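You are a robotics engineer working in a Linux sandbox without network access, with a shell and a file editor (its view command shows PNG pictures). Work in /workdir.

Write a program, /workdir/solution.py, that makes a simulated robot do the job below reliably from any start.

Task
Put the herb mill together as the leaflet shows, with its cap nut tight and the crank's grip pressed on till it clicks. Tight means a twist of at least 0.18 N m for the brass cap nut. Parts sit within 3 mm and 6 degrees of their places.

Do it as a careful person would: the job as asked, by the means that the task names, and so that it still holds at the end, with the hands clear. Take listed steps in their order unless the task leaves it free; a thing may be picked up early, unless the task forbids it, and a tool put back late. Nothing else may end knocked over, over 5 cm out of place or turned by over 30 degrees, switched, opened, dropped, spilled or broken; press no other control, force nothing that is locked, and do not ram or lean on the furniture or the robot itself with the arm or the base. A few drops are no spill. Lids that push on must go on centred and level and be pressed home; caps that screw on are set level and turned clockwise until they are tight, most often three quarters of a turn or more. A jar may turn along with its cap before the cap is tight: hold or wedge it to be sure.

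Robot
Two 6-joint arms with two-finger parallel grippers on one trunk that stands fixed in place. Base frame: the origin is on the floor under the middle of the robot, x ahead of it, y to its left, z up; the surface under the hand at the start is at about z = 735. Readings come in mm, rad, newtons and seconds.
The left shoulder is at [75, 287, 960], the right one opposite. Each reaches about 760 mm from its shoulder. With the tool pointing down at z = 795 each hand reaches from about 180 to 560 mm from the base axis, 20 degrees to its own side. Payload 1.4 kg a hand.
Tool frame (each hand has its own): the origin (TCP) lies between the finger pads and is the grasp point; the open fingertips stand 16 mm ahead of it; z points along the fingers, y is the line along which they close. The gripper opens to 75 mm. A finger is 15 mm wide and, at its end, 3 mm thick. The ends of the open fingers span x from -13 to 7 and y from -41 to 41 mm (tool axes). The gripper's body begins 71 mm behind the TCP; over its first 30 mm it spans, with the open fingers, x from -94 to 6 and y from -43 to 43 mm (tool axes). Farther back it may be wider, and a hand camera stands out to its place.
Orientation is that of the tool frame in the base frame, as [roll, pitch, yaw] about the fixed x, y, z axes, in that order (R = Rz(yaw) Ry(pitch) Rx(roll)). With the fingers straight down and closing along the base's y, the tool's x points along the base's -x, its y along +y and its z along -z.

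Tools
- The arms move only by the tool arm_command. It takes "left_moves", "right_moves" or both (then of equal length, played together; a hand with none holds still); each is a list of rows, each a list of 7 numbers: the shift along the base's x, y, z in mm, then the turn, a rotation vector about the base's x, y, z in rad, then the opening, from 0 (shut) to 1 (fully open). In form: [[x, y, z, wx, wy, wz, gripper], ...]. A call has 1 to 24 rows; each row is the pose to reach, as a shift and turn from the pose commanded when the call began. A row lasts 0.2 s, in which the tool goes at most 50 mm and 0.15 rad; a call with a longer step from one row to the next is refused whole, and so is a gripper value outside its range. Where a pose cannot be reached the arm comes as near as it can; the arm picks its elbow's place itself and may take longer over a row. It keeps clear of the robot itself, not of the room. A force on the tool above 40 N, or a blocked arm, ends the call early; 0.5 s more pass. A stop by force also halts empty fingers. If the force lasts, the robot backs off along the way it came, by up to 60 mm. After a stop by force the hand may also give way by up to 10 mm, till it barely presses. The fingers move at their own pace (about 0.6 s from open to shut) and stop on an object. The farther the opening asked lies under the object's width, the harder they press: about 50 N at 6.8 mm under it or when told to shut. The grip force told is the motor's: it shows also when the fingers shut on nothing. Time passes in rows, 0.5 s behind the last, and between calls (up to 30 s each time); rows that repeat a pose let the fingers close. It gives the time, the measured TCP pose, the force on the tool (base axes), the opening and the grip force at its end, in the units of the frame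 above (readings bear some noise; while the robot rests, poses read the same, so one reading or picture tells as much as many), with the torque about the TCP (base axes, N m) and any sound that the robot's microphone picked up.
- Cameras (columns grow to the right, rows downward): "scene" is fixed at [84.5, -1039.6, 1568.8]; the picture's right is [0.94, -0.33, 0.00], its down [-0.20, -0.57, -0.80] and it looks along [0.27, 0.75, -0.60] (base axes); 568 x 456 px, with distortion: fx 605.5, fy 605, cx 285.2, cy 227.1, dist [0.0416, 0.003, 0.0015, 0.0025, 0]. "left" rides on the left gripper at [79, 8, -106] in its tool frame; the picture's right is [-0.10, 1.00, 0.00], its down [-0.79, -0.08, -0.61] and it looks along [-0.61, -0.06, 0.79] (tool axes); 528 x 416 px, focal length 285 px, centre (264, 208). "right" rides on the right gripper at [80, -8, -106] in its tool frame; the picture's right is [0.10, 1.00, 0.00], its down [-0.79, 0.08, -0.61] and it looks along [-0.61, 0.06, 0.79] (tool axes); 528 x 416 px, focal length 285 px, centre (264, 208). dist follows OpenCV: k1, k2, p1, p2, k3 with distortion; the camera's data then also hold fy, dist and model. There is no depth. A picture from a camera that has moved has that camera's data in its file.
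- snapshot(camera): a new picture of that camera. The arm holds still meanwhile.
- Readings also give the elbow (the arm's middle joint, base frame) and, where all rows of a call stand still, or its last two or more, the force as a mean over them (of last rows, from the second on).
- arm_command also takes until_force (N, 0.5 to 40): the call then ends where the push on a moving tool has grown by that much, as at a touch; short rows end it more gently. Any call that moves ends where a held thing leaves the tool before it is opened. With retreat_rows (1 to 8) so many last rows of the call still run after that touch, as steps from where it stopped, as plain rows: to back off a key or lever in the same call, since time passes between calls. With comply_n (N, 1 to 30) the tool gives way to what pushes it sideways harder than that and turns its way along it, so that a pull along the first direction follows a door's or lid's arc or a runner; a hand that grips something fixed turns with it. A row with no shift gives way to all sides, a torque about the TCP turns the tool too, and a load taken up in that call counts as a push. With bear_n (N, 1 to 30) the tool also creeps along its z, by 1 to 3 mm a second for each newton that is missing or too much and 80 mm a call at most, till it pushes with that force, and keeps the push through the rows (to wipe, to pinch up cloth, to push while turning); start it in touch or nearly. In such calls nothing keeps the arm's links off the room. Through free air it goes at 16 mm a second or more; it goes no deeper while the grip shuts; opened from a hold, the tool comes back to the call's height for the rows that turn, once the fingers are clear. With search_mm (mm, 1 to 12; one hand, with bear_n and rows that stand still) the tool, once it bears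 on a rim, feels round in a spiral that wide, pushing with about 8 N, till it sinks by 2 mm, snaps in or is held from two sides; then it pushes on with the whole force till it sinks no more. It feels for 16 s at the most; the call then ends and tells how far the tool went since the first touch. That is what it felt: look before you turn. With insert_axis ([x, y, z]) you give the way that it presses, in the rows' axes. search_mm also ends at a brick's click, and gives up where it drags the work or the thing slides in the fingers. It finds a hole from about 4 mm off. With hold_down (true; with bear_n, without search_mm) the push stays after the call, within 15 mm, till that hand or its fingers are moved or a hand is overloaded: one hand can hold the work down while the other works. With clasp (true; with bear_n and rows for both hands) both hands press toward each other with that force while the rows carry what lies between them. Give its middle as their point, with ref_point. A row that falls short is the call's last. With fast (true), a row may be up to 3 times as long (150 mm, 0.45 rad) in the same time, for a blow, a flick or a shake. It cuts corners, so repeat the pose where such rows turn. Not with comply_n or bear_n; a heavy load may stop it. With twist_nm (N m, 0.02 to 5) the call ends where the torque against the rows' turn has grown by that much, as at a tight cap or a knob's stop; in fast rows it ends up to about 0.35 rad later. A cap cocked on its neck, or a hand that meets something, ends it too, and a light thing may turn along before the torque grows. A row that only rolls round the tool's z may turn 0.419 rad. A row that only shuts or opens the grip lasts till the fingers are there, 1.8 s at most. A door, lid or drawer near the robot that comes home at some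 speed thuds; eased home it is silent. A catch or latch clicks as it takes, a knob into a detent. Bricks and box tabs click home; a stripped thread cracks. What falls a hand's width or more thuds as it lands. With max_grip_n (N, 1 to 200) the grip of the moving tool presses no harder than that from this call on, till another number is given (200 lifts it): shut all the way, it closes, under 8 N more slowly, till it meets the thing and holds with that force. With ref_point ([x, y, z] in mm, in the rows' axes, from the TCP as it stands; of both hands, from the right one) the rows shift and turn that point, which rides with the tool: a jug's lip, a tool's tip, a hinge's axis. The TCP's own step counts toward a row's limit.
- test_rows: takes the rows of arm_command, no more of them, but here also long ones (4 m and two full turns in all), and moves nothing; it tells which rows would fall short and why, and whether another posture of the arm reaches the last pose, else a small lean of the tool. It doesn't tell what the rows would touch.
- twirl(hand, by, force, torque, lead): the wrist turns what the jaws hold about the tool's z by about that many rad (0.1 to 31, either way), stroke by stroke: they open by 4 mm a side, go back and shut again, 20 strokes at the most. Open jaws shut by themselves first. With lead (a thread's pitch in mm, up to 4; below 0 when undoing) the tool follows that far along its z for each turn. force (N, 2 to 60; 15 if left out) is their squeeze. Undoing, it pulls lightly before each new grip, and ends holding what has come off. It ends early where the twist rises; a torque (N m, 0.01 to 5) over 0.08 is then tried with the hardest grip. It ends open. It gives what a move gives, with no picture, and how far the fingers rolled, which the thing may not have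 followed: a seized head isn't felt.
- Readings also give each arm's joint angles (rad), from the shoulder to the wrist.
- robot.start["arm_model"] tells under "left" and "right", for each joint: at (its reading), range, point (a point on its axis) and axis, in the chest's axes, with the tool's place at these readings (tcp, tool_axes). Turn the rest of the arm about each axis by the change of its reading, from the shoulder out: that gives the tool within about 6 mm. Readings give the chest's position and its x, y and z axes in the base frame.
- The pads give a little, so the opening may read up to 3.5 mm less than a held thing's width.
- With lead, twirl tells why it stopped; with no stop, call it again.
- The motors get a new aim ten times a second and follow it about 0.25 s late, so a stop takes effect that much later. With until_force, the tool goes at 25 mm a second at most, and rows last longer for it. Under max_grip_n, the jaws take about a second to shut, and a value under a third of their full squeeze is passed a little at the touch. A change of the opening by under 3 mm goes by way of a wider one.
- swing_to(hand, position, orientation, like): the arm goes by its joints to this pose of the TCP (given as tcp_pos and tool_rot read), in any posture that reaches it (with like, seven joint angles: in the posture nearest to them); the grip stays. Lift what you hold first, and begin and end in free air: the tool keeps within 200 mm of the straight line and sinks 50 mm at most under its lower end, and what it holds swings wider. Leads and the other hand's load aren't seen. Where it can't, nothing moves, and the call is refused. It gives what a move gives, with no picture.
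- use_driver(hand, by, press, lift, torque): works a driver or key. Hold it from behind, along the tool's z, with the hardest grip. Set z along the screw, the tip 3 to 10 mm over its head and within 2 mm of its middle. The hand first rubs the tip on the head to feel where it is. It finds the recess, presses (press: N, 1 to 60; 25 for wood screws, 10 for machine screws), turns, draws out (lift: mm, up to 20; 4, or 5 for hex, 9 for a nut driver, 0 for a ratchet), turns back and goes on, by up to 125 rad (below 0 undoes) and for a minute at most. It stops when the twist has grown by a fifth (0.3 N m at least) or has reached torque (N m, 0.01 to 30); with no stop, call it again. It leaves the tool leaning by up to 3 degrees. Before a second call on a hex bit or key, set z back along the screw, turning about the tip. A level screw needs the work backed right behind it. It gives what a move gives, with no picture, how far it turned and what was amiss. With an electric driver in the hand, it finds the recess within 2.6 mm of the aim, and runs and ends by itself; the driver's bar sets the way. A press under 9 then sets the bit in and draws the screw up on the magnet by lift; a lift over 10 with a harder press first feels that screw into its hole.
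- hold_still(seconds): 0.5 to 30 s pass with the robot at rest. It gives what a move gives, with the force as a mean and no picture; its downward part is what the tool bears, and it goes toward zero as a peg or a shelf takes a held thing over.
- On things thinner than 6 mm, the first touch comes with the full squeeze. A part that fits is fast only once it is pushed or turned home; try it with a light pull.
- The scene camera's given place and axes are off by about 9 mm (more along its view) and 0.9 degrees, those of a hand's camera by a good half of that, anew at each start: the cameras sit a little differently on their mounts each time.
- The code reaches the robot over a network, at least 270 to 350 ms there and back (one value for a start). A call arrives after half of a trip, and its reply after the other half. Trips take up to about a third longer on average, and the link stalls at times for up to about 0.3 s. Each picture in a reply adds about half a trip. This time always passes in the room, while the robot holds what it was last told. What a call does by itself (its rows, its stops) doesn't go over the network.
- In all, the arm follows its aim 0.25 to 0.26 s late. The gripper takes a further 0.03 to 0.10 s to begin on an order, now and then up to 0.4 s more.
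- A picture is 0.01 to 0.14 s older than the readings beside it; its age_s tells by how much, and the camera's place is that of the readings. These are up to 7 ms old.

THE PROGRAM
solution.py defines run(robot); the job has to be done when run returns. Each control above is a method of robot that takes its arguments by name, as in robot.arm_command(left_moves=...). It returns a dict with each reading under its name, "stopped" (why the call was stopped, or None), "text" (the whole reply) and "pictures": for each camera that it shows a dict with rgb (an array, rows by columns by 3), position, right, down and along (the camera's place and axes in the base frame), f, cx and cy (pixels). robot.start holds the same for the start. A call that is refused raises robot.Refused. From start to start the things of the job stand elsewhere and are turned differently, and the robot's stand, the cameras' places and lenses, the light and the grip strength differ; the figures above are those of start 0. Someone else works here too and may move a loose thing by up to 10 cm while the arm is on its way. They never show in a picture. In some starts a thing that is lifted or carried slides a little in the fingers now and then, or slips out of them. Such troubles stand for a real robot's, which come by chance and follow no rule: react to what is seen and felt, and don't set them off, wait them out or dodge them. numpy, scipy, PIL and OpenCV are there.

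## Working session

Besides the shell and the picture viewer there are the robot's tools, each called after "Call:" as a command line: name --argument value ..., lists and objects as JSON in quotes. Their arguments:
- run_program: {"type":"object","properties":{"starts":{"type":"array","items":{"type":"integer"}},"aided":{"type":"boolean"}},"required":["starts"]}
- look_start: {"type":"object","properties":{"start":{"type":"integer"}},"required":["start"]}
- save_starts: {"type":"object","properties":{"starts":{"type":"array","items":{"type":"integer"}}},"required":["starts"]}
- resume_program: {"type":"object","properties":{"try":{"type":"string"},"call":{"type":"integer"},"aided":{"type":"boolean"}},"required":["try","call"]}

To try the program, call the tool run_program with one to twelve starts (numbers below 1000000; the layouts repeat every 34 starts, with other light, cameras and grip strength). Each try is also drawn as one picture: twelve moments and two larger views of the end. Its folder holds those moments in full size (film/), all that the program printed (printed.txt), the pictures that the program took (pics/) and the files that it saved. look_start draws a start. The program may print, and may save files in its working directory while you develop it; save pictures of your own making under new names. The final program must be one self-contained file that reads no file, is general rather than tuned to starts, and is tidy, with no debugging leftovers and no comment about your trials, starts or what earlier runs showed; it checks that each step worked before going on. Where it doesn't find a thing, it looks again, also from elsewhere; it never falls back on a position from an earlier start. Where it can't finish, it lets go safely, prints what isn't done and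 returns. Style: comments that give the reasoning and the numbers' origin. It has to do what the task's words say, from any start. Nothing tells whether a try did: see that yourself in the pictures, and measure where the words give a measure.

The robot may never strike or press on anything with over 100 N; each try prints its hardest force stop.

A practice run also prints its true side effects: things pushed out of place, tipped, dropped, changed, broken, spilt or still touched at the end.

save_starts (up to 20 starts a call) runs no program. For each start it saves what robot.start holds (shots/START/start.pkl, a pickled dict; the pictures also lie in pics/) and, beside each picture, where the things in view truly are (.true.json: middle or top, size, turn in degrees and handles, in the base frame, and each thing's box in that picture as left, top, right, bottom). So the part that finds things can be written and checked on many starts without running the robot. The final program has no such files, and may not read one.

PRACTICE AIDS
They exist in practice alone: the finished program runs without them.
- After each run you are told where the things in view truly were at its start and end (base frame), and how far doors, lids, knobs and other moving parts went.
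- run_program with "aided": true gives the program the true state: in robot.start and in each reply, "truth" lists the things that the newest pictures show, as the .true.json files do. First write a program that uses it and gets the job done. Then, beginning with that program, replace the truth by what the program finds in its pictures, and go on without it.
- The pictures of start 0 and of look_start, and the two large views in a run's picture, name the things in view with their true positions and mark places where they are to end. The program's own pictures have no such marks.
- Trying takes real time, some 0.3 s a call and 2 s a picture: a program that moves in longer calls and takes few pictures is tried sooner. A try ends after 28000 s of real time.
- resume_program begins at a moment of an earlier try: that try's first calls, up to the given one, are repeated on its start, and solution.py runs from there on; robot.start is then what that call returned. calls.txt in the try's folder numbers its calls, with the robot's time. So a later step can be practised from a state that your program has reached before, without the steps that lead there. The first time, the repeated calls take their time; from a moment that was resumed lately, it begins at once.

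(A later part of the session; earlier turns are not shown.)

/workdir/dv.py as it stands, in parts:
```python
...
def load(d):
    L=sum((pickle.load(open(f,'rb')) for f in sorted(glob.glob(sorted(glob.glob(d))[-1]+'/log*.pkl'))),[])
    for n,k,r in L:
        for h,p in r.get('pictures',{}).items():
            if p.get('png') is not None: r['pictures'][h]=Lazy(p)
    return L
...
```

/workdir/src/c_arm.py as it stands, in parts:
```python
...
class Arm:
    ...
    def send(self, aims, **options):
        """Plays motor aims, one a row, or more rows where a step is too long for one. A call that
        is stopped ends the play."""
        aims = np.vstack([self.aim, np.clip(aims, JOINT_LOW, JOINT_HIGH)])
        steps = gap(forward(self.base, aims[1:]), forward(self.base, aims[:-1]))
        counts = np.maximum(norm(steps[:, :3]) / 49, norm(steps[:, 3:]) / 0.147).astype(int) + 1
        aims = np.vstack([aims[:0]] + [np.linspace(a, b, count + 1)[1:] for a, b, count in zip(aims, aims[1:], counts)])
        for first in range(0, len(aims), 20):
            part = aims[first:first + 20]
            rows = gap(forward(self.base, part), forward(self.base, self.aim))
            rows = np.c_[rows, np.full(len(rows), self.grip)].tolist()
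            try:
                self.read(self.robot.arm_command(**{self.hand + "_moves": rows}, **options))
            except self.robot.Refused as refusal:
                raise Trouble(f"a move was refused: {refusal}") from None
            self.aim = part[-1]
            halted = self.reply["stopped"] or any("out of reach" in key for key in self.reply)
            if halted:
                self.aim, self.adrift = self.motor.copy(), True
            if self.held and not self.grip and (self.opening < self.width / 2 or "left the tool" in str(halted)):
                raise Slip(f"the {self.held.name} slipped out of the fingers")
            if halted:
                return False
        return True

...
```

```bash
cd /workdir; cat src/h_scout.py src/g_sight.py
```

```text
# ---------------------------------------------------------------------------
# Looking around.
# ---------------------------------------------------------------------------

# Place, yaw and pitch of the left hand, and mirrored of the right one, whose pictures cover the table.
SURVEY = [(270, 320, 950, 0, -15), (205, 300, 1030, 0, 6), (380, 320, 1030, 0, 8), (470, 300, 1030, 0, 25),
          (410, 100, 1030, -12, 22), (300, 90, 1030, -15, 8), (200, 120, 1030, -15, 4)]
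SIGHT = unit([-0.28, 0, 0.96])      # in the tool frame, the middle of what the fingers leave free of the picture


class Scout:
    def __init__(self, robot):
        self.robot = robot
        self.arms = [Arm(robot, hand) for hand in BASES]
        self.room = Room(self.arms)
        self.things = self.room.things
        self.mounted = []
        self.missing = set()        # parts that are not where they were last seen
        self.postures = {arm: [park_of(arm)] for arm in self.arms}       # from which it has looked

    def other(self, arm):
        return self.arms[arm is self.arms[0]]

    def look(self, arm):
        view = View(arm, self.robot.snapshot(camera=arm.hand)["pictures"][arm.hand])
        view.add_hand(self.other(arm))
        return view

    def go(self, arm, joints, skip=()):
        """Takes an arm through free air to these joint angles, with the other one out of its way."""
        if np.isnan(joints).any():
            raise Trouble("a pose is out of reach")
        if arm.adrift:
            arm.resync()
        try:
            path = self.room.route(arm, arm.joints, joints, (arm.held, *skip))
        except Trouble:
            via = inverse(arm.base, tool_at((300, 0.9 * arm.base[1], 1020), 0, 15))
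            path = np.vstack([self.room.route(arm, a, b, (arm.held, *skip)) for a, b in ((arm.joints, via), (via, joints))])
        # The crank hangs out of the fingers by its whole length.
        if not arm.follow(path, 18 if arm.held is CRANK else 30 if arm.held else 42):
            raise Trouble("the arm was stopped on its way")

    def park(self, arm):
        if norm(arm.joints - park_of(arm)) > 0.15:
            self.go(arm, park_of(arm))

    def match(self, view, part, T, known, reach=0, depths=(0,), beside=None, expected=None):
        """Fits a part in a picture, near the pose T, with all other things as possible blockers."""
        view.blockers = [(other.shape, thing.pose) for other, thing in self.things.items()
                         if other not in (part, BOARD) and (beside is None or other in beside)]
        fit = view.seek(part.shape, T, known, reach, depths, expected)
        note("match", view, part, T, fit)
        return fit

    def survey(self):
        """Pictures of the whole table, from heights at which no loose part can be in the way."""
        views = []
        for arm in self.arms:
            self.park(self.other(arm))
            arm.grip, side = 1.0, np.sign(arm.base[1])
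            for x, y, z, yaw, pitch in SURVEY:
                with suppress(Trouble):
                    self.go(arm, inverse(arm.base, tool_at((x, side * y, z), side * yaw, pitch)))
                    views.append(self.look(arm))
        return views

    def inspect(self, arm, part, count, nearest=220):
        """Close pictures of a part, each from a posture unlike the earlier ones."""
        target, views = self.things[part].middle, []
        turn, pitch, far = lattice(range(-75, 76, 15), range(-35, 46, 10), nearest + np.array([0, 50, 100])).T
        tools = tool_at([0, 0, 0], heading(target - arm.base) + turn, pitch)
        eyes = target - far[:, None] * apply(tools, SIGHT)
        joints = inverse(arm.base, shifted(tools, eyes - apply(tools, arm.mount[:3, 3])))
        sight, others = np.linspace(eyes, target, 16)[1:-1], [other for other in self.things if other not in (part, BOARD)]
        good = (arm.slack(joints) > 0.12) & (np.minimum(self.room.fixed_distance(sight), self.room.distance(sight, others, 12)).min(0) > 10)
        joints, far = joints[good], far[good]
        self.park(self.other(arm))
        arm.grip = 1.0
        while len(views) < count and len(joints):
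            novelty = np.min([norm(joints - posture) for posture in self.postures[arm]], 0)
            best = (far / 120 + norm(joints - arm.joints) / 4 - np.minimum(novelty, 1.2)).argmin()
            if self.room.clearance(arm, joints[best], 75) > 20:
                with suppress(Trouble):
                    self.go(arm, joints[best])
                    self.postures[arm].append(arm.joints)
                    views.append(self.look(arm))
            joints, far = np.delete(joints, best, 0), np.delete(far, best)
        return views

    def settle(self, part, T):
        """Notes a part's pose. On level ground, its height and tilt are known better than a picture tells."""
        lying = self.room.rested(part, T)
        level = self.room.is_flat(part, T) and abs(self.room.height(part, T)) < 10 and lying[2, :3] @ T[2, :3] > 0.97
        self.things[part] = Thing(part, lying, spread(200, 0.5, 0.3, 60)) if level else Thing(part, T)

    def identify(self, views, part, fallen, reach=1000):
        """Searches pictures for a part, within `reach` of where it was. Gives the rating."""
        score, T = search(self.room, views, part, fallen, reach)
        say("seen", part.name, score, T is not None and (apply(T, part.middle), int(yaw_of(T)), int(tilt_of(T))), true_place(part))
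        if score > 0.25:
            self.settle(part, T)
            self.missing.discard(part)
        return score

    def calibrate(self, views, parts, reach):
        """Adjusts the arms' errors, and the poses of these parts, to the pictures."""
        for part in parts:
            thing = self.things[part]
            for view in clearest(views, apply(thing.pose, part.skin[::len(part.skin) // 20]), 14 if part is MILL else 7):
                fit = self.match(view, part, thing.pose, spread(8, 4, 3, 4), reach)
                if fit.share > 0.62 and fit.length > 2.5 * min(part.radius, 40):
                    thing.saw(fit)
        misfit = adjust(self.arms, list(self.things.values()), 4)
        say("calibrated", len(misfit), np.percentile(misfit, [50, 90, 100]))
        for view in views:
            view.update()

    def explore(self):
        """Finds the board, the leaflet and the parts, and calibrates the arms by them."""
        for arm in self.arms:
            self.park(arm)
        views = self.survey()
        own = {arm: [view for view in views if view.arm is arm] for arm in self.arms}
        for arm in self.arms:
            if not any(find_mount(view) for view in own[arm][1:]):
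                raise Trouble(f"the {arm.hand} camera does not show its fingers")
            for view in own[arm]:
                view.update()
            arm.wood = wood_of(own[arm])
        board = self.things[BOARD] = find_board(self.arms, views)
        for arm in self.arms:
            arm.table = table_of(own[arm], board)
        self.things[LEAFLET] = find_leaflet(views, board)
        scores = {part: self.identify(views, part, part is CONE) for part in COLOURS}
        self.calibrate(views, [part for part in COLOURS if scores[part] > 0.42], 8)
        # Close pictures confirm each part and tell which way round it lies.
        close = []
        for arm in self.arms:
            far = {part: [norm((thing.middle - each.base)[:2]) for each in (arm, self.other(arm))]
                   for part, thing in self.things.items() if part in COLOURS}
            for part in sorted(far, key=lambda part: self.things[part].middle[1] * arm.base[1]):
                if far[part][0] < far[part][1] + 60 or part is MILL:
                    close += self.inspect(arm, part, 3 if part is MILL else 1 + (len(part.spins) <= 2 or scores[part] < 0.42))
        self.calibrate(close, [part for part in COLOURS if scores[part] > 0.42], 14)
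        for view in views:
            view.update()
        for part in COLOURS:
            if part not in self.things or scores[part] < 0.5 or len(part.spins) <= 2:
                if part not in self.things or self.identify(views + close, part, part is CONE, 70) < 0.38:
                    self.things.pop(part, None)
                    self.identify(views + close, part, True)
        for part in COLOURS:
            if part not in self.things:
                self.missing.add(part)
                self.find(part)
            elif self.things[part].sightings:
                self.settle(part, self.things[part].pose)

    def lost(self, part):
        self.missing.add(part)
        self.things[part] = Thing(part, self.room.rested(part, self.things[part].pose))

    def find(self, part):
        """Looks for a missing part around where it was, else all over the table, and then closely."""
        def nearer_arm():
            return min(self.arms, key=lambda arm: norm(self.things[part].middle - arm.base))
        for wide in (part not in self.things, True, True):
            if part not in self.missing:
                return
            views = self.survey() if wide else self.inspect(nearer_arm(), part, 3, 310)
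            if self.identify(views, part, True, 1000 if wide else 190) > 0.25:
                views += self.inspect(nearer_arm(), part, 2)
                if self.identify(views, part, True, 60) < 0.35:
                    self.missing.add(part)
        if part in self.missing:
            raise Trouble(f"the {part.name} is not to be found")
# ---------------------------------------------------------------------------
# Finding things. The board comes first: its wood is the measure for all colours, and its
# outline gives a first calibration.
# ---------------------------------------------------------------------------

def wood_of(views):
    """The board's tint in a camera's pictures. The board always lies right in front of the robot."""
    middle = lattice(span(360, 450, 6), span(-250, 250, 6), [BOARD_TOP])
    return np.median(np.vstack([view.sample(view.tints, middle)[0] for view in views]), 0)


def alike(tints, colour, width):
    """From 1 where a tint is within the widths of a colour, to 0 at twice that."""
    off = (tints - np.float32(colour)) / np.float32(width)
    return np.clip(2 - np.sqrt(np.einsum("...i,...i", off, off)), 0, 1)


def find_board(arms, views):
    masks = []
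    for view in views:
        masks.append(copy.copy(view))
        wood = alike(view.tints, view.arm.wood, (0.1, 0.13, 0.7))
        masks[-1].image = cv2.GaussianBlur(np.dstack([wood * 60] * 3), (0, 0), 1)
    ground = lattice(span(150, 750, 10), span(-600, 600, 10), [BOARD_TOP])
    votes = np.zeros(len(ground))
    for mask in masks:
        wood, shown = mask.sample(mask.image[..., 0], ground)
        votes[shown] += wood - 25
    tries = at(*lattice(span(280, 530, 10), span(-170, 170, 10), [TABLE], (-5, 0, 5)).T)
    T = max(tries, key=lambda T: votes[(np.abs(apply(inv(T), ground)[:, :2]) < (150, 400)).all(1)].sum())
    board = Thing(BOARD, T, spread(50, 0.3, 0.05, 10))
    top = Shape(6.0).convex(np.eye(4, 3)).loop(rectangle(*BOARD_BLOCKS[0][:4]), BOARD_TOP - TABLE)
    for reaches in ((30, 24, 18, 12, 9, 6, 4, 3), (14, 9, 6, 4, 3, 2), (6, 4, 3, 2)):
        board.sightings = []
        for mask in masks:
            mask.update()
            fit = mask.fit(top, board.pose, spread(30, 15, 3, 3), reaches)
            if fit.share > 0.4:
                board.saw(fit)
        if len(board.sightings) < 3:
            raise Trouble("the work board is not to be seen")
        adjust(arms, [board])
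    for view in views:
        view.update()
    return board


def table_of(views, board):
    behind = apply(board.pose, lattice(span(165, 220, 6), span(-380, 380, 10), [0]))
    return np.median(np.vstack([view.sample(view.tints, behind)[0] for view in views]), 0)


# Tints of the materials less that of the board's wood, and how much they vary, as the cameras show them.
RED, BRASS = ((1.0, 0.05, -1.3), (0.45, 0.3, 1.3)), ((0.15, -1.0, -0.6), (0.2, 0.45, 1.1))
BROWN, BEECH = ((0.23, -0.1, -1.0), (0.15, 0.27, 0.8)), ((0.14, -0.22, -0.2), (0.08, 0.14, 0.7))
STEEL, BLACK = ((-0.12, 0.14, -0.8), (0.1, 0.13, 0.6)), ((-0.17, 0.25, -1.1), (0.15, 0.2, 0.8))
WHITE = ((-0.14, 0.23, 0.4), (0.07, 0.1, 0.5))
# Large and striking things first: where one of them is, no smaller one can be.
COLOURS = {HOPPER: [RED], MILL: [BROWN, BLACK], LID: [BROWN, STEEL], BOX: [BROWN], SCREEN: [BRASS], CRANK: [BLACK, STEEL],
           RING: [STEEL], CONE: [STEEL, BLACK], NUT: [BRASS], SPACER: [WHITE], GRIP: [BEECH]}


def likeness(view, colours):
    """Per pixel, how much it looks like one of these materials and not like the table."""
    like = np.max([alike(view.tints, view.arm.wood + colour, width) for colour, width in colours], 0)
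    return like * (1 - alike(view.tints, view.arm.table, (0.035, 0.04, 0.3)))


def find_leaflet(views, board):
    """It stands behind the board, and is moved till it covers most of the white in the pictures."""
    masks = [likeness(view, [WHITE]) - 0.3 for view in views]
    face = np.vstack([span(left, right, 25) for left, right in span(FACE[:2], FACE[2:], 35)])
    T = board.pose @ at(360)
    for size in (4, 2, 2, 1, 1):
        tries = T @ at(*(size * lattice((-8, 0, 8), (-25, 0, 25), [0], (-2, 0, 2))).T)
        votes = np.zeros((len(tries), len(face)))
        for view, mask in zip(views, masks):
            white, shown = view.sample(mask, apply(tries, face).reshape(-1, 3))
            votes.ravel()[shown] += white
        T = tries[votes.sum(1).argmax()]
    return Thing(LEAFLET, T @ at(-15))      # its foot is the dimmest part, and comes out short by that


@cache
def rests_of(part):
    """The ways in which a part can lie on level ground, upright first, with its weight over the origin."""
    found = []
    for turn in [np.eye(4), *turned(1, [90, 180, 270]), *turned(0, [90, 270])][:3 if len(part.spins) > 2 else 6]:
        T = Room([]).rested(part, turn)
        if all(((part.spins @ inv(T))[:, :3, 2] @ other[2, :3]).max() < 0.9 for other in found):
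            found.append(shifted(T, -apply(T, part.balance) * [1, 1, 0] - BOARD_TOP * UP))
    heights = [apply(T, part.balance)[2] for T in found]
    return [T for T, height in zip(found, heights) if T is found[0] or height < min(heights) + 20]


def likely_spots(room, masks, part, centre, reach):
    """Places on the ground where all the pictures show a part's colours, the likeliest first."""
    board = room.things[BOARD].pose[:2, 3]
    axes = span(*np.clip(centre[0] + np.array([-reach, reach]), board[0] - 190, 780), 4), \
        span(*np.clip(centre[1] + np.array([-reach, reach]), board[1] - 560, board[1] + 560), 4)
    spots = lattice(*axes, [0])
    spots[:, 2] = room.ground(spots)
    total, seen = np.zeros((2, len(spots)))
    for view, mask in masks.items():
        # Grey parts have the colour of shadows, but more edges.
        mask = np.pad(mask * view.busy if part in (CRANK, RING, CONE) else mask, 1, constant_values=-1)
        for corners in [apply(T, shape.cloud) for shape, T in view.blockers] + [apply(view.tool, piece) for piece in view.pieces]:
            outline = cv2.convexHull(np.clip(view.project(corners) + 1, -2000, 2000).astype(np.int32))
            cv2.fillConvexPoly(cv2.polylines(mask, [outline], True, -1, 5), outline, -1)
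        col, row = np.clip(view.project(spots + min(part.balance[2], 15) * UP) + 1, 0, np.array(mask.shape[::-1]) - 1).astype(int).T
        over_stand = view.eye[0] + (spots[:, 0] - view.eye[0]) * (view.eye[2] - STAND[1, 2]) / (view.eye[2] - TABLE) > STAND[1, 0] + 3
        shown = over_stand & (mask[row, col] >= 0)
        total += shown * mask[row, col]
        seen += shown
    # A part differs from what is around it; a shadow or a wall doesn't.
    near, wide = (cv2.GaussianBlur((total / (seen + 0.7)).reshape(len(axes[0]), -1), (0, 0), part.radius / cells).ravel()
                  for cells in (16, 4))
    score = (near - wide) * (room.distance(spots + 5 * UP, [LEAFLET], 50) > 40)
    for _ in range(16):
        best = spots[score.argmax()]
        if score.max() > 0.03:
            yield best
        score[norm(spots - best) < 0.6 * part.radius + 20] = 0


def clearest(views, points, count):
    """The pictures that show most of these points, and from nearest."""
    worth = np.array([view.shows(points).mean() ** 2 / norm(view.eye - points.mean(0)) for view in views])
    return [views[k] for k in np.argsort(-worth)[:count] if worth[k] > worth.max() / 6]


def rating(views, masks, part, T):
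    """How well a part's outline and colours agree with the pictures, and its surroundings don't.
    The part itself gets 0.4 to 0.9, other things up to 0.35."""
    body, total, seen = part.body[::len(part.body) // 100], 0.0, 0.0
    for view in views[:4]:
        match, slid = view.slide(part.shape, T, 4)
        fit = view.fit(part.shape, slid, spread(5, 3, 5, 5), (3, 2, 1.5, 1.5))
        like, shown = view.sample(masks[view], apply(fit.pose, body))
        cloud = apply(fit.pose, part.shape.cloud)
        rim = cloud[cv2.convexHull(view.project(cloud).astype(np.float32), returnPoints=False)[:, 0]]
        halo = np.vstack([span(a, b, 8) + 7 * unit(np.cross(b - a, a - view.eye)) for a, b in zip(rim, np.roll(rim, -1, 0))])
        around = view.sample(masks[view], halo)[0]
        total += shown.mean() * match * fit.share * (1 + like.sum() / max(1, len(like))) * (1 - around.sum() / (2 * len(around) + 10))
        seen += shown.mean()
    return total / (seen + 0.4)


def combined(views, part, T, known):
    """The pose that suits the fits in all pictures best. Each camera's place is open by 2 mm."""
    fits = [fit for fit in (view.seek(part.shape, T, known, 6) for view in views) if fit.share > 0.5]
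    weights = [np.linalg.inv(np.linalg.inv(fit.weight + known / 100) + np.linalg.inv(spread(2, 2, 1, 1))) for fit in fits]
    pull = sum((weight @ gap(fit.pose, T) for weight, fit in zip(weights, fits)), np.zeros(6))
    return nudged(T, np.linalg.solve(sum(weights) + known / 4, pull)), fits


def best_yaw(fits, part):
    """The turn that a nearly symmetric part lacks: it is told by the few edges that differ."""
    turns = turned(2, np.arange(0, 360, 90) if part is MILL else np.arange(0, 180, 5))
    votes = np.zeros(len(turns))
    for fit, (k, turn) in itertools.product(fits, enumerate(turns)):
        view, T = fit.view, fit.pose @ turn
        points, normals = view.outline(part.shape, T)
        if part is RING:
            points, normals = (rows[norm(points[:, :2]) > 29] for rows in (points, normals))
        if len(points):
            offset, clear = view.edges(view.project(apply(T, points)), view.across(T, normals), 1.5)
            votes[k] += (clear * (np.abs(offset) < 1) - 0.25).sum() / norm(view.eye - T[:3, 3]) ** 2
    return turns[votes.argmax()]


def guesses(room, views, part, turns, spot):
    """A few poses near a spot in which a part's outline fits two pictures best."""
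    slides, tried = [], []
    for view in views:
        size = part.radius * view.focal / norm(view.eye - spot)       # in pixels
        factor = 4 if size > 130 else 2 if size > 65 else 1
        small = view.shrunk(factor) if factor > 1 else view
        slides += [(*small.slide(part.shape, shifted(turn, spot), int(6 + 0.35 * size / factor)), small) for turn in turns]
    for _, T, view in sorted(slides, key=lambda slide: -slide[0]):
        if len(tried) < 4 and all(norm(gap(T, other) / [8, 8, 30, 0.4, 0.4, 0.4]) > 1 for other in tried):
            tried.append(T)
            sight = view.eye - apply(T, part.balance)
            yield view.seek(part.shape, room.rested(part, shifted(T, -sight * room.height(part, T) / sight[2])), spread(8, 2, 6, 8), 8).pose


def search(room, views, part, fallen, reach=1000):
    """Finds a part in pictures, where it was last seen or within `reach` of there. Gives its rating
    and pose. A `fallen` part may lie on any side."""
    for view in views:
        view.blockers = [(other.shape, thing.pose) for other, thing in room.things.items() if other not in (part, BOARD)]
    masks = {view: likeness(view, COLOURS[part]) for view in views}
    # A step of yaw moves the outline by about 7 mm.
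    turns = np.vstack([turned(2, np.arange(0, 360, 360 if len(part.spins) > 1 and abs(rest[2, 2]) > 0.9 else 400 / part.radius)) @ rest
                       for rest in rests_of(part)[:None if fallen else 1]])
    found, last = [(0.0, None, None)], room.things.get(part)
    if last and (good := clearest(views, apply(last.pose, part.body[::len(part.body) // 20]), 5)):
        T = good[0].seek(part.shape, last.pose, spread(8, 2, 3, 8), 20).pose
        found.append((rating(good, masks, part, T), T, good))
    for spot in likely_spots(room, masks, part, last.middle if last else (0, 0), reach):
        if max(each[0] for each in found) > 0.5 and (len(found) > 2 or part is MILL):
            break
        good = clearest(views, spot + 0.6 * part.radius * lattice((-1, 0, 1), (-1, 0, 1), (0.1, 0.7)), 5)
        found += [(rating(good, masks, part, T) - 0.03 * (tilt_of(T) > 45), T, good) for T in guesses(room, good[:2], part, turns, spot)]
    score, T, good = max(found, key=lambda each: each[0])
    if good:
        T, fits = combined(good, part, T, spread(5, 2, 6, 6))
        if part is SPACER and tilt_of(T) > 135:      # both its ends are alike
            T = T @ pose(part.middle) @ turned(0, 180) @ pose(-part.middle)
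        if part in (MILL, RING):
            T = T @ best_yaw(fits, part)
    return score, T
```

```bash
cd /workdir; cat log.sh; cat dl.py rp.py fk2.py | head -120; for s in 13 0 14 7 3 18; do echo == $s; grep -E "STEP|END" runs/042_start$s/say.txt | awk '{printf "%s %s %s | ", $1,$2,$(NF-2)}'; echo; awk '{print $3}' runs/042_start$s/calls.txt | sort | uniq -c | sort -rn | head -4; done; nproc
```

```text
# log.sh dirglob from-pattern width [grep -v pattern]
for d in $1; do echo "#### $d"; cat $d/say.txt | sed 's/array//g; s/np.float64//g; s/, \+/,/g; s/\[ \+/[/g; s/  \+/ /g; s/(.TRUE.,(/T/g' | sed -n "/${2:-.}/,\$p" | grep -v "${4:-zzzz}" | cut -c1-${3:-200}; done
import glob,os
for f in sorted(glob.glob('/workdir/src/*.py')): exec(compile(open(f).read(),f,'exec'))
from dv import load,snaps,mos
import pickle,time
BYNAME={p.name:p for p in PARTS+[MILL]}
def truth(L):
    T={}
    for n,k,r in L:
        for t in r.get('truth',[]): T[t['name']]=t
    return T
def tpose(t):
    P=BYNAME[t['name']]; T=at(*t['centre'],t['yaw'])
    return T@pose(-P.middle)
def views(L):
    A={h:Arm(SimpleNamespace(start=L[0][2]),h) for h in BASES}; out=[]
    for i,(n,k,r) in enumerate(L):
        if 'left_opening' in r:
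            for a in A.values(): a.read(r)
        if n=='snapshot' and k['camera']!='scene':
            v=View(A[k['camera']],r['pictures'][k['camera']]); v.tag=k.get('tag',''); v.i=i; out.append(v)
    return A,out
def show(v,items,out=400,half=None,text='',gamma=0.7):
    U=[v.project(apply(T,v.outline(sh,T)[0])) for sh,T in items]
    if len(U[0])==0: c=v.centre; half=264
    else: lo,hi=U[0].min(0),U[0].max(0); c=(lo+hi)/2; half=half or (hi-lo).max()/2+12
    k=out/(2*half); M=np.array([[-k,0,out/2+k*(c[0]-0.5)],[0,-k,out/2+k*(c[1]-0.5)]])
    im=cv2.warpAffine(np.ascontiguousarray(v.rgb[:,:,::-1]),M,(out,out),flags=cv2.INTER_CUBIC); im=(255*(im/255.)**gamma).astype(np.uint8)
    for u,col in zip(U,[(0,255,0),(255,255,0),(255,0,255),(0,128,255)]*5):
        for p in u: cv2.circle(im,tuple(np.round((out/2-k*(p-c))*16).astype(int).tolist()),10,col,-1,cv2.LINE_AA,4)
    cv2.putText(im,text,(4,14),0,0.5,(0,255,255),1); return im

ALL={p.name:p for p in globals().values() if isinstance(p,Part)}
class Run:
    def __init__(s,d):
        d=sorted(glob.glob(d))[-1]; s.d=d; s.L=load(d); s.N,s.S=pickle.load(open(d+'/notes.pkl','rb'))
    def view(s,i):
        n,k,r=s.L[i]; h=k['camera']; st=s.L[0][2]
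        a=Arm(SimpleNamespace(start={**st,'pictures':{h:r['pictures'][h]}}),h)
        a.read([x[2] for x in s.L[:i] if 'left_opening' in x[2]][-1])
        ns=[n for n in s.N if n['i']==i]
        if ns: a.errors,a.mount,a.motor=ns[0]['errors'],ns[0]['mount'],ns[0]['motor']
        v=View(a,r['pictures'][h]); v.notes=ns; (vars(v).update(camera=ns[-1]['camera'],tool=ns[-1]['tool']) if ns and 'camera' in ns[-1] else 0); v.truth={t['name']:t for t in r.get('truth',[])}; v.i=i; return v
    def draw(s,i,part=None,half=None,out=420,plain=False,gamma=0.7):
        v=s.view(i); U=[]
        for n in v.notes:
            v.blockers=[(ALL[b].shape,B) for b,B in n['blockers']]; U.append((n['part'],v.project(apply(n['pose'],v.outline(ALL[n['part']].shape,n['pose'])[0])),n))
        sel=[u for u in U if part is None or part in u[0]]
        if sel: n=sel[0][2]; u=v.project(apply(n['pose'],ALL[n['part']].shape.cloud)); u=np.clip(u,0,[528,416]); c=(u.min(0)+u.max(0))/2; half=half or np.ptp(u,axis=0).max()/2+15
        else: c=v.centre; half=half or 264
        k=out/(2*half); M=np.array([[-k,0,out/2+k*(c[0]-0.5)],[0,-k,out/2+k*(c[1]-0.5)]])
        im=cv2.warpAffine(np.ascontiguousarray(v.rgb[:,:,::-1]),M,(out,out),flags=cv2.INTER_CUBIC); im=(255*(im/255.)**gamma).astype(np.uint8)
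        if not plain:
            for (_,u,_),col in zip(U,[(0,255,0),(255,255,0),(255,0,255),(0,128,255)]*5):
                for p in u: cv2.circle(im,tuple(np.round((out/2-k*(p-c))*16).astype(int).tolist()),8,col,-1,cv2.LINE_AA,4)
        cv2.putText(im,f"{i} "+' '.join(f"{u[2]['share']:.2f}" for u in U),(4,14),0,0.5,(0,255,255),1); return im

def world(R,key,cls=None):
    st=R.S[key]; L=R.L; last=[r for n,k,r in L[:st['call']+1] if 'left_opening' in r][-1]
    start={**last,'pictures':L[0][2]['pictures']}
    for p in start['pictures'].values(): p.setdefault('rgb',None)
    W=(cls or Stack)(SimpleNamespace(start=start))
    for a,d in zip(W.arms,st['arms']): vars(a).update(d); a.held=ALL.get(a.held); a.read(start)
    for n,T in st['things'].items(): W.things[ALL[n]]=Thing(ALL[n],T)
    W.mounted=[ALL[n] for n in st['mounted']]; return W
def say(*a): print(*a)
def note(*a): pass
np.set_printoptions(precision=1, suppress=True, linewidth=200)
# replays the pictures of a run's exploration with its final calibration
exec(open('dl.py').read())
def replay(d,key='cal',a=0,b=None):
    R=Run(d); W=world(R,key,Job); A={x.hand:x for x in W.arms}; V=[]
    for i,(n,k,r) in enumerate(R.L[:b or R.S[key]['call']+1]):
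        if 'left_opening' in r:
            for x in W.arms: x.read(r)
        if n=='snapshot' and i>=a: x=A[k['camera']]; v=View(x,r['pictures'][x.hand]); v.add_hand(W.other(x)); v.i=i; V.append(v)
    return R,W,V
def true_place(P): return ''
# sets a fake job up at a given step, with the earlier parts teleported into the mill
exec(open('/workdir/fake.py').read().split("if __name__")[0])
os.chdir('/tmp/fk')
def setup(st,upto,mill=True):
    r=Tap(Fake(st)); W=Job(r); W.explore()
    if mill: W.place_mill()
    for P in PARTS:
        if P is upto: break
        W.things[P]=Thing(P,W.place_of(P,0)); W.mounted.append(P); W.things[P].pose=W.place_of(P,0)
    return W
def why(W,arm,J,opening=None,load=None,snug=()):
    c,r=arm_spheres(arm,J,opening,load); o=W.other(arm)
    d={p.name:round(float((W.room.distance(c,[p],80)-r).min()),1) for p in W.things}
    d['fixed']=round(float((W.room.fixed_distance(c)-r).min()),1); d['table']=round(float((c[:,2]-735-r).min()),1); d['other']=round(float(apart((c,r),arm_spheres(o,o.joints))),1)
    return {k:v for k,v in d.items() if v<4}
def holds_why(W,P,T=None,sel=lambda g:True):
    T=W.things[P].pose if T is None else T
    for a in W.arms:
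      for sp in P.spins:
        for k,g in enumerate(P.grips):
            if not sel(g): continue
            t=T@sp@g.tool; J=inverse(a.base,np.array([t,shifted(t,overlap(P,T)*way_out(t)),t@at(z=-70)])); s=a.slack(J)
            if s[0]>-0.15: print(a.hand,k,g.lean,g.width,'slack',s,J[s.argmin()],[why(W,a,j,open_for(g)) if not np.isnan(j).any() else None for j in J])
== 13
[0 0/0] finding | [73 213/43] the | [188 557/78] screen | [225 679/86] burr | [270 813/98] burr | [348 1008/112] hopper | [403 1147/123] lid | [447 1271/135] spacer | [503 1458/146] crank | [560 1648/173] nut | [603 1803/186] the | [807 2857/219] grip | [877 3065/242] the | [947 3265/260] box | [1030 3535/301] catch | [1041 3587/307] -0.8]), | 
   1041 s
== 0
[0 0/1] finding | [75 241/60] the | [345 906/144] screen | [394 1031/153] burr | [444 1143/163] burr | [490 1248/171] hopper | [533 1375/185] lid | [598 1616/201] spacer | [627 1721/209] crank | [702 2019/240] nut | [775 2301/266] the | [980 3241/299] grip | [1036 3412/320] the | [1109 3653/341] box | [1191 4007/380] catch | [1216 4105/391] -0.8]), | 
   1216 s
== 14
[0 0/1] finding | [73 230/57] the | [502 1200/216] screen | [562 1377/227] burr | [608 1496/237] burr | [659 1637/249] hopper | [705 1801/261] lid | [777 2105/276] spacer | [814 2242/285] crank | [973 2839/344] nut | [1017 2973/358] the | [1212 3758/391] grip | [1272 3964/413] the | [1343 4217/431] box | [1432 4557/470] catch | [1456 4618/480] -0.8]), | 
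   1456 s
== 7
[0 0/1] finding | [75 233/42] the | [197 623/76] screen | [252 793/88] burr | [296 928/97] burr | [345 1057/108] hopper | [386 1172/120] lid | [432 1306/132] spacer | [475 1455/144] crank | [709 2207/245] nut | [818 2648/288] the | [1014 3500/318] grip | [1066 3668/336] the | [1139 3915/355] box | 
   1256 s
== 3
[0 0/1] finding | [75 245/48] the | [200 634/88] screen | [245 779/98] burr | [337 1001/114] burr | [399 1162/128] hopper | [443 1280/142] lid | [521 1496/158] spacer | [558 1597/170] crank | [649 1923/191] nut | [744 2132/214] -10.8]), | 
    744 s
== 18
[0 0/1] finding | [74 257/55] the | [203 726/173] -10.8]), | 
    203 s
2
```

```bash
cd /workdir; head -5 runs/042_start13/calls.txt | cut -c1-200; ls runs/042_start13/pics | wc -l; cat fake.py
```

```text
1 0.9 s swing_to
2 3.5 s arm_command
3 4.5 s swing_to
4 7.3 s arm_command
5 9.5 s arm_command
622
# kinematic stand-in for the robot: catches coding errors and planning dead ends
import sys,pickle,inspect,os,json,glob,time
os.makedirs('/tmp/fk',exist_ok=True)
exec(compile(open('/workdir/solution.py').read(),'solution.py','exec'))
def truth_of(s):
    T={}
    for f in sorted(glob.glob(f'/workdir/shots/{s}/pics/*.true.json')):
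        j=json.load(open(f)); j=j if isinstance(j,list) else j.get('things',j)
        for t in j: T[t['name']]=t
    return T
class Fake:
    class Refused(Exception): pass
    def __init__(s,start):
        s.start=pickle.load(open(f'/workdir/shots/{start}/start.pkl','rb')); s.r={k:v for k,v in s.start.items() if k!='pictures'}; s.r['stopped']=None
        s.start['truth']=list(truth_of(start).values()); s.rows=0
        s.T={h:pose(s.r[h+'_tcp_pos'],Rotation.from_euler('xyz',s.r[h+'_tool_rot']).as_matrix()) for h in BASES}; s.w={h:0 for h in BASES}
    def out(s,h,T):
        s.T[h]=T; s.r[h+'_tcp_pos']=T[:3,3]; s.r[h+'_tool_rot']=Rotation.from_matrix(T[:3,:3]).as_euler('xyz'); s.r[h+'_moment']=[0,0,0.5]; return dict(s.r)
    def arm_command(s,**k):
        h='left' if 'left_moves' in k else 'right'; R=np.array(k[h+'_moves']); assert len(R)<=24 and not np.isnan(R).any(); s.rows+=len(R)+4
        P=nudged(s.T[h],np.vstack([np.zeros(6),R[:,:6]])); d=gap(P[1:],P[:-1]); assert norm(d[:,:3]).max()<=50.01 and norm(d[:,3:]).max()<=0.1501,d
        F={f.function:f.frame.f_locals for f in inspect.stack(0)}
        if R[-1,6]>0: s.w[h]=0
        elif 'stroke' in F: s.w[h]=25.6 if h=='left' else 18
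        elif 'square_up' in F: s.w[h]=7
        elif 'snap_grip' in F: s.w[h]=41
        elif 'take' in F: s.w[h]=F['take']['hop'].grip.width-0.5
        s.r[h+'_opening']=max(75*R[-1,6],s.w[h]); r=s.out(h,P[-1])
        if 'put_grip' in F and 'press' in F: r['heard']='snap'
        return r
    def swing_to(s,hand,position,orientation,like): return s.out(hand,pose(position,Rotation.from_euler('xyz',orientation).as_matrix()))
    def snapshot(s,camera): return dict(pictures={camera:s.start['pictures'][camera]})
def seek(self,shape,T,known,reach,depths=(0,),expected=None):
    return SimpleNamespace(pose=T if expected is None else expected,share=0.9,length=500,weight=spread(1,1,1,1),pull=np.zeros(6),view=self)
View.seek=seek; DRAG*=0; STIFFNESS*=1000; Tap.flush=lambda s:0; cv2.imencode=lambda *a:(0,0)
def explore(W):
    T=TAP.truth
    for a in W.arms: a.resync(); a.follow(park_of(a),40)
    b=T.get('mill work board') or dict(centre=[440,0],yaw=-90); W.things[BOARD]=Thing(BOARD,at(*b['centre'][:2],735,b['yaw']+90))
    l=T.get('mill leaflet'); W.things[LEAFLET]=Thing(LEAFLET,at(*l['centre'][:2],735,l['yaw']+90) if l else W.things[BOARD].pose@at(360))
    for k,P in enumerate(PARTS+[MILL]):
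        if P.name not in T: T[P.name]=dict(centre=[330,-420+40*k,750],yaw=0,tilt=0); print('unseen',P.name)
        X=tpose(T[P.name],P)
        if T[P.name]['tilt']>60: X=at(*T[P.name]['centre'],T[P.name]['yaw'])@turned(1,90)@pose(-P.middle)
        W.things[P]=Thing(P,W.room.rested(P,X))
Scout.explore=explore
def identify(W,views,part,*a): W.things[part]=Thing(part,W.room.rested(part,W.things[part].pose)); W.missing.discard(part); return 0.9
Scout.identify=identify
if __name__=='__main__':
    os.chdir('/tmp/fk')
    for st in map(int,sys.argv[1:]):
        t=time.time(); r=Fake(st); run(r); print('##',st,'calls',len(TAP.log),'robot s',r.rows//5,'cpu',int(time.time()-t))
        print('\n'.join(l[:150] for l in TAP.lines if any(w in l for w in (('TROUBLE','Error','GAVE','draw') if os.environ.get('Q') else ('TROUBLE','==','Error','station','holder','push ','GAVE','squeezed')))))
        if 'Error' in TAP.lines[-1]: print(TAP.lines[-1])
```

```bash
cd /workdir; ls runs | wc -l; for d in runs/*/; do if [ -f $d/say.txt ]; then n=$(grep -c "lifted" $d/say.txt); s=$(grep -E "slipped out" $d/say.txt | grep -v "!!" | sed 's/TROUBLE the //; s/ slipped out of the fingers//; s/ [0-9]*\/[0-9]*\]/]/' | tr '\n' ';' | cut -c1-150); echo "$d lifts=$n $s"; fi; done | tail -60
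```

```text
90
runs/014_start21/ lifts=0 
runs/015_start16/ lifts=0 
runs/016_start16/ lifts=0 
runs/017_start14/ lifts=0 
runs/018_start14/ lifts=0 
runs/019_start14/ lifts=0 
runs/020_start14/ lifts=0 
runs/021_start14/ lifts=0 
runs/022_start14/ lifts=0 
runs/023_start14/ lifts=0 
runs/024_start16/ lifts=0 
runs/025_start14/ lifts=0 
runs/026_start14/ lifts=0 
runs/027_start14/ lifts=0 
runs/028_start14/ lifts=0 
runs/029_start14/ lifts=0 
runs/030_start14/ lifts=0 
runs/031_start0/ lifts=0 
runs/031_start20/ lifts=0 
runs/032_start14/ lifts=0 
runs/033_start14/ lifts=0 
runs/034_start0/ lifts=1 
runs/034_start21/ lifts=1 
runs/036_start0/ lifts=0 
runs/036_start21/ lifts=1 
runs/036_start5/ lifts=2 
runs/037_start5/ lifts=0 
runs/038_start0/ lifts=1 
runs/038_start21/ lifts=1 
runs/038_start5/ lifts=2 
runs/038_start7/ lifts=1 
runs/039_start0/ lifts=1 
runs/039_start1/ lifts=1 [216] red hopper;
runs/039_start2/ lifts=2 
runs/039_start21/ lifts=1 
runs/039_start4/ lifts=1 
runs/039_start5/ lifts=2 [736] crank;[771] crank;
runs/039_start6/ lifts=1 
runs/039_start7/ lifts=1 
runs/040_start11/ lifts=0 [533] crank;
runs/040_start12/ lifts=0 
runs/040_start13/ lifts=0 
runs/040_start15/ lifts=0 
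runs/040_start16/ lifts=0 
runs/040_start17/ lifts=0 [948] catch box;[1108] catch box;
runs/040_start19/ lifts=0 
runs/040_start20/ lifts=0 
runs/040_start21/ lifts=0 
runs/040_start22/ lifts=0 
runs/040_start5/ lifts=0 
runs/040_start7/ lifts=0 [829] crank;
runs/041_start14/ lifts=0 
runs/041_start18/ lifts=0 
runs/041_start8/ lifts=0 
runs/042_start0/ lifts=16 
runs/042_start13/ lifts=14 
runs/042_start14/ lifts=16 [109] mill body;
runs/042_start18/ lifts=1 
runs/042_start3/ lifts=13 [267] ring burr;[459] hopper lid;
runs/042_start7/ lifts=16 [527] crank;[642] crank;[1152] catch box;
```

```bash
cd /workdir; sh log.sh 'runs/042_start3' 'STEP putting the brass cap' 190 | head -50; sh log.sh 'runs/042_start7' 'STEP putting the crank in' 170 'aim\|found off\|square' | head -70
```

```text
#### runs/042_start3
[649 1923/191] STEP putting the brass cap nut in place
[649 1923/191] == brass cap nut right lean 30 final True 4.16 [359.5 76.8 924.8]
[652 1933/192] found off by [2.7 -0.2 -1.5 -0.5 7. -0. ]
[652 1933/192] TROUBLE a pose is out of reach
[661 1948/192] seen brass cap nut 0.39 (([565. ,-281.9,751.8]),0,9) ('TRUE',[571.0,-294.0,748.0],-53.0,41)
[665 1957/193] seen brass cap nut 0.43 (([567.2,-281. ,749.9]),179,92) ('TRUE',[571.0,-294.0,748.0],-53.0,41)
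[665 1961/198] TROUBLE no hand can take the brass cap nut from where it lies to where it belongs
[674 1979/198] seen brass cap nut 0.41 (([566.6,-281.9,751.8]),5,21) ('TRUE',[571.0,-294.0,748.0],-53.0,41)
[678 1986/199] seen brass cap nut 0.42 (([571.2,-281.6,747.7]),38,92) ('TRUE',[571.0,-294.0,748.0],-53.0,41)
[678 1991/203] TROUBLE no hand can take the brass cap nut from where it lies to where it belongs
[687 2008/204] seen brass cap nut 0.49 (([565.2,-286.9,750.1]),117,135) ('TRUE',[571.0,-294.0,748.0],-53.0,41)
[691 2017/206] seen brass cap nut 0.49 (([567.3,-284.5,747.8]),123,136) ('TRUE',[571.0,-294.0,748.0],-53.0,41)
[691 2020/209] TROUBLE no hand can take the brass cap nut from where it lies to where it belongs
[700 2040/209] seen brass cap nut 0.34 (([572.9,-282.7,749.4]),5,78) ('TRUE',[571.0,-294.0,748.0],-53.0,41)
[704 2047/210] seen brass cap nut 0.39 (([566.7,-281.6,749.6]),0,15) ('TRUE',[571.0,-294.0,748.0],-53.0,41)
[704 2048/211] == brass cap nut right lean 30 final True 4.35 [359.5 76.8 924.8]
[706 2052/211] found off by [6.2 -1.8 -3.3 -1.4 6.3 -0. ]
[706 2052/211] TROUBLE a pose is out of reach
[715 2067/212] seen brass cap nut 0.45 (([563.7,-279.4,751. ]),174,98) ('TRUE',[571.0,-294.0,748.0],-53.0,41)
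[719 2075/213] seen brass cap nut 0.46 (([568.6,-281.9,750.1]),-1,23) ('TRUE',[571.0,-294.0,748.0],-53.0,41)
[719 2075/213] == brass cap nut right lean 50 final True 5.94 [359.5 76.8 924.8]
[721 2080/213] found off by [2.1 -1.1 -3.2 4.9 1.8 -0. ]
[730 2099/214] took [0.5 0.7 0.8 -4.2 6.5 0.4] 27.10
[732 2106/214] lifted 0.44173867 [0. 0. 0. 0. 0. 0.]
[732 2106/214] TROUBLE there is no free place for the brass cap nut
[740 2123/214] GAVE UP putting the brass cap nut in place there is no free place for the brass cap nut
[744 2132/214] END ('creen',(([0.,0.,0.]),-59.0,0)) (' burr',(([0. ,0. ,-0.2]),0.0,0)) (' burr',(([0. ,0. ,0.7]),3.0,0)) ('opper',(([-0.9,-0.5,-0. ]),73.0,0)) ('r lid',(([-0.9,-0.5,-0.2]),-5
#### runs/042_start7
[475 1455/144] STEP putting the crank in place
[508 1554/167] == crank right lean 0 final False 16.03 [302.5 -89.5 744. ]
[522 1593/167] crept right [0. 0. -6.3 5.4 0. -2.1]
[524 1600/168] took [-1.9 1.1 -1.4 1.9 -2.2 0. ] 20.70
[526 1606/168] lifted 0.85765123 [-0.2 -0.3 -0.3 0. 0.2 0.1]
[527 1611/168] !! arm_command stopped in row 12 (right hand): the held thing left the tool; the commanded pose is now the measured one ['stopped in row 12 (right hand): t
[527 1611/168] TROUBLE the crank slipped out of the fingers
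[537 1633/170] crept left [0. 0. 11.2 -9.7 0. 0. ]
[540 1640/170] crept left [0. 0. -8.2 8.7 -2. 0. ]
[550 1665/172] seen crank 0.86 (([323. ,-386. ,745.8]),37,169) ('TRUE',[338.0,-380.0,757.0],-86.0,0)
[554 1674/174] seen crank 0.87 (([323.5,-386.6,744.7]),71,173) ('TRUE',[338.0,-380.0,757.0],-86.0,0)
[554 1691/191] TROUBLE no hand can take the crank from where it lies to where it belongs
[563 1723/193] crept left [0. -6.7 19.9 0. 0. 0. ]
[575 1750/195] seen crank 1.05 (([325.2,-385.5,757.5]),-88,1) ('TRUE',[338.0,-380.0,757.0],-86.0,0)
[579 1761/196] seen crank 1.12 (([325.7,-387.5,739.9]),-145,177) ('TRUE',[338.0,-380.0,757.0],-86.0,0)
[579 1776/211] TROUBLE no hand can take the crank from where it lies to where it belongs
[603 1854/214] seen crank 1.05 (([325.1,-388.7,756.4]),-86,0) ('TRUE',[338.0,-380.0,757.0],-86.0,0)
[607 1865/216] seen crank 0.70 (([324.6,-385.9,756.9]),-88,2) ('TRUE',[338.0,-380.0,757.0],-86.0,0)
[607 1879/229] == crank right lean 0 final False 18.24 [364.4 -72.9 744. ]
[615 1912/230] crept right [0. 0. 4. -8.1 0. -2.7]
[617 1917/230] took [0.1 -0.7 0.6 0.4 0.2 0.1] 21.60
[619 1923/230] lifted 0.78682154 [-0.1 -0.4 0. -0.3 0.1 -0.2]
[627 1956/231] == crank left lean 0 final True 5.37 [395.5 111.4 905.8]
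[641 1989/232] took [0.1 -0.9 1.5 2.8 -1.2 -0. ] 22.80
[642 1994/232] !! arm_command stopped in row 7 (left hand): the held thing left the tool; the commanded pose is now the measured one ['stopped in row 7 (left hand): the h
[642 1994/232] TROUBLE the crank slipped out of the fingers
[652 2018/234] crept left [0. 0. 6.3 0. 0. 0. ]
[670 2064/236] seen crank 1.00 (([334.9,-89.6,758.1]),-150,2) ('TRUE',[339.0,-84.0,757.0],-149.0,0)
[674 2075/238] seen crank 0.97 (([334.6,-89.2,759.2]),-150,5) ('TRUE',[339.0,-84.0,757.0],-149.0,0)
[674 2076/239] == crank left lean 0 final True 5.33 [395.5 111.5 905.8]
[684 2102/239] crept left [0. 0. 7.2 -10.7 0. 0. ]
[686 2105/239] took [-0.6 0.4 -0.3 0. 0.9 -0.1] 23.00
[688 2111/240] lifted 0.78662705 [-0.2 -0.1 -0.1 -0.4 -0.1 0.8]
[704 2183/244] pressed [-0.3 0.2 0.8 0.8 0.4 0. ] [3.4 -2.3 2. ] {'body': 84,'pper': 46} T[31.3,0.8,1.5]),3.0,1)
[709 2207/245] sits? crank 0.91 0.41 [0.7 0.4 0.4 1.7 -0.2 0.2] T[35.8,-1.3,-5.5]),0.0,15)
[709 2207/245] STEP putting the brass cap nut in place
[709 2207/246] == brass cap nut right lean 40 final True 4.72 [395.2 111. 921.7]
[722 2232/246] took [-0.9 0.5 -0.2 0.1 -0.7 -0. ] 25.40
[724 2238/246] lifted 0.7996097 [-0.2 -0.3 0. 0. -0.4 -0.2]
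[734 2279/252] crept right [0. -4. 21.8 0. 0. -8.4]
[737 2289/252] crept right [0. 2.3 -7.4 0. 0. 0. ]
[738 2292/252] crept right [0. -3.2 6.2 0. 0. 0. ]
[744 2311/254] crept right [0. 0. -7.6 0. 0. 0. ]
[745 2315/254] crept right [0. 0. 7.8 0. 0. 0. ]
[746 2317/254] crept right [0. 0. -9.9 0. 0. 4.7]
[747 2319/254] crept right [0. 0. 11.2 0. 0. -2.6]
[750 2331/256] crept right [0. 0. -9.3 0. 0. 0. ]
[752 2339/256] crept right [0. 0. 8.6 0. 0. 0. ]
[759 2371/260] pressed [0.5 1.7 6.4 1.2 -0.3 -0. ] [-2. -2.8 1.4] {'rank': 81,'body': 86,' nut': 65} T[-2.2,-0.1,12.2]),-52.0,4)
[765 2399/263] crept right [0. -7.2 20.3 0. 0. 0. ]
[766 2405/263] crept right [0. 0. -8.8 0. 0. 0. ]
[767 2408/263] crept right [0. 0. -15.1 0. 0. 0. ]
[770 2420/265] crept right [0. 0. 18.1 0. 0. -2. ]
[773 2432/267] crept right [0. 0. -6.7 0. 0. 0. ]
[774 2436/267] crept right [0. 0. 11.8 0. 0. 0. ]
[775 2439/267] crept right [0. 0. -10. 0. 2.3 3.5]
[781 2471/272] pressed [1.5 3.3 6.9 2.1 -1.5 -0. ] [1.7 4.1 1.8] {'rank': 80,'body': 85,' nut': 71} T[-5.4,1.7,12.2]),-53.0,5)
[787 2497/274] crept right [0. -3.2 9.6 0. 0. 0. ]
[795 2538/278] pressed [4.1 4.9 6.9 1.9 -0.9 0. ] [-1.2 -4.1 1.5] {'rank': 84,'body': 85,' nut': 78} T[-6.8,2.1,12.2]),-55.0,5)
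[803 2576/280] crept right [0. 0. -9.2 0. 0. 0. ]
[804 2581/280] crept right [0. -2.2 15.1 0. 0. 0. ]
[805 2585/280] crept right [0. 3.5 -16.7 0. 0. 0. ]
[806 2589/280] crept right [0. -3. 10. 0. 0. -2.3]
[813 2628/285] pressed [0.6 -1.9 0.9 -1.2 -3.8 0. ] [-0.2 -1.2 -0.3] {'rank': 79,'body': 84,' nut': 79} T[2.2,2.3,6.2]),-57.0,2)
[818 2648/288] sits? brass cap nut 0.85 -0.51 [0.1 -1.5 -0.5 -1.3 1. 0. ] T[2.2,2.3,6.2]),-57.0,2)
[818 2648/288] STEP tightening the cap nut
[825 2668/290] holder off by [0.7 1.8 -2.7 1. -0.2 -0.5] 140
[827 2672/290] crept right [0. 0. 0. -10.6 0. 0. ]
[833 2726/291] stroke 138 5.91 0.03 25.10 16.20
```

```bash
cd /workdir; cat > sl.py <<'E'
import glob,pickle,sys,re
import numpy as np
for d in sorted(glob.glob(sys.argv[1])):
    fs=sorted(glob.glob(d+'/log*.pkl'))
    if not fs: continue
    L=[x for f in fs for x in pickle.load(open(f,'rb'))]
    last={}
    out=[]
    for i,x in enumerate(L):
        if x is None: continue
        n,k,r=x
        for t in r.get('truth',[]): last[t['name']]=(i,t)
        if 'left the tool' in str(r.get('stopped')):
            h='left' if 'left_moves' in k else 'right'; out.append(f"slip@{i} z={r[h+'_tcp_pos'][2]:.0f}")
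    odd=[f"{n}:{t['tilt']}@{np.round(t['centre']).astype(int).tolist()}" for n,(i,t) in last.items() if t.get('tilt',0)>20 and 'leaflet' not in n]
    if out or odd: print(d[5:],out,odd)
E
python3 sl.py 'runs/0[34]*'; python3 - <<'E'
import pickle,glob
L=[x for f in sorted(glob.glob('/workdir/runs/042_start3/log*.pkl')) for x in pickle.load(open(f,'rb'))]
p=None
for i,(n,k,r) in enumerate(L):
    for t in r.get('truth',[]):
        if 'nut' in t['name'] and (t['centre'],t['tilt'])!=p: p=(t['centre'],t['tilt']); print(i,p)
        if 'board' in t['name'] and i<3: print(t)
E
```

```text
030_start14 ['slip@39 z=932'] []
032_start14 ['slip@0 z=897'] []
037_start5 [] ['cone burr:97@[479, -13, 754]', 'red hopper:157@[321, 242, 786]', 'hopper lid:180@[319, 267, 756]', 'white spacer:86@[350, 95, 827]']
038_start7 ['slip@150 z=788'] []
040_start11 ['slip@533 z=945'] []
040_start15 [] ['catch box:89@[428, 225, 780]']
040_start17 ['slip@948 z=822', 'slip@1108 z=783'] ['catch box:55@[313, 250, 919]']
040_start21 [] ['cone burr:118@[554, 53, 774]', 'red hopper:124@[545, 88, 788]', 'hopper lid:122@[555, 51, 773]', 'white spacer:118@[563, 30, 760]', 'crank:118@[540, 0, 754]', 'brass cap nut:118@[571, 9, 749]', 'crank grip:118@[512, -25, 752]']
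040_start22 ['slip@534 z=935'] ['cone burr:111@[486, 195, 779]', 'red hopper:82@[474, 113, 789]', 'hopper lid:111@[489, 176, 787]', 'white spacer:110@[481, 223, 768]', 'crank:106@[512, 242, 756]', 'brass cap nut:111@[477, 249, 758]']
040_start7 ['slip@829 z=971'] ['crank:167@[278, -78, 749]']
041_start18 [] ['cone burr:97@[575, 150, 745]']
042_start18 [] ['cone burr:97@[575, 150, 745]']
042_start3 ['slip@267 z=902', 'slip@459 z=990'] ['brass cap nut:40@[572, -295, 748]']
042_start7 ['slip@527 z=805', 'slip@642 z=787', 'slip@1153 z=1002'] []
0 ([571.0, -294.0, 748.0], 43)
{'name': 'mill work board', 'centre': [411.0, -134.0, 745.0], 'size': [800.0, 300.0, 20.0], 'yaw': -90.0, 'tilt': 0, 'foot_top_z': [735.0, 755.0]}
{'name': 'mill work board', 'centre': [411.0, -134.0, 745.0], 'size': [800.0, 300.0, 20.0], 'yaw': -90.0, 'tilt': 0, 'foot_top_z': [735.0, 755.0]}
151 ([571.0, -294.0, 748.0], 42)
516 ([571.0, -294.0, 748.0], 41)
730 ([571.0, -294.0, 748.0], 40)
731 ([574.0, -295.0, 772.0], 40)
736 ([572.0, -295.0, 748.0], 40)
```

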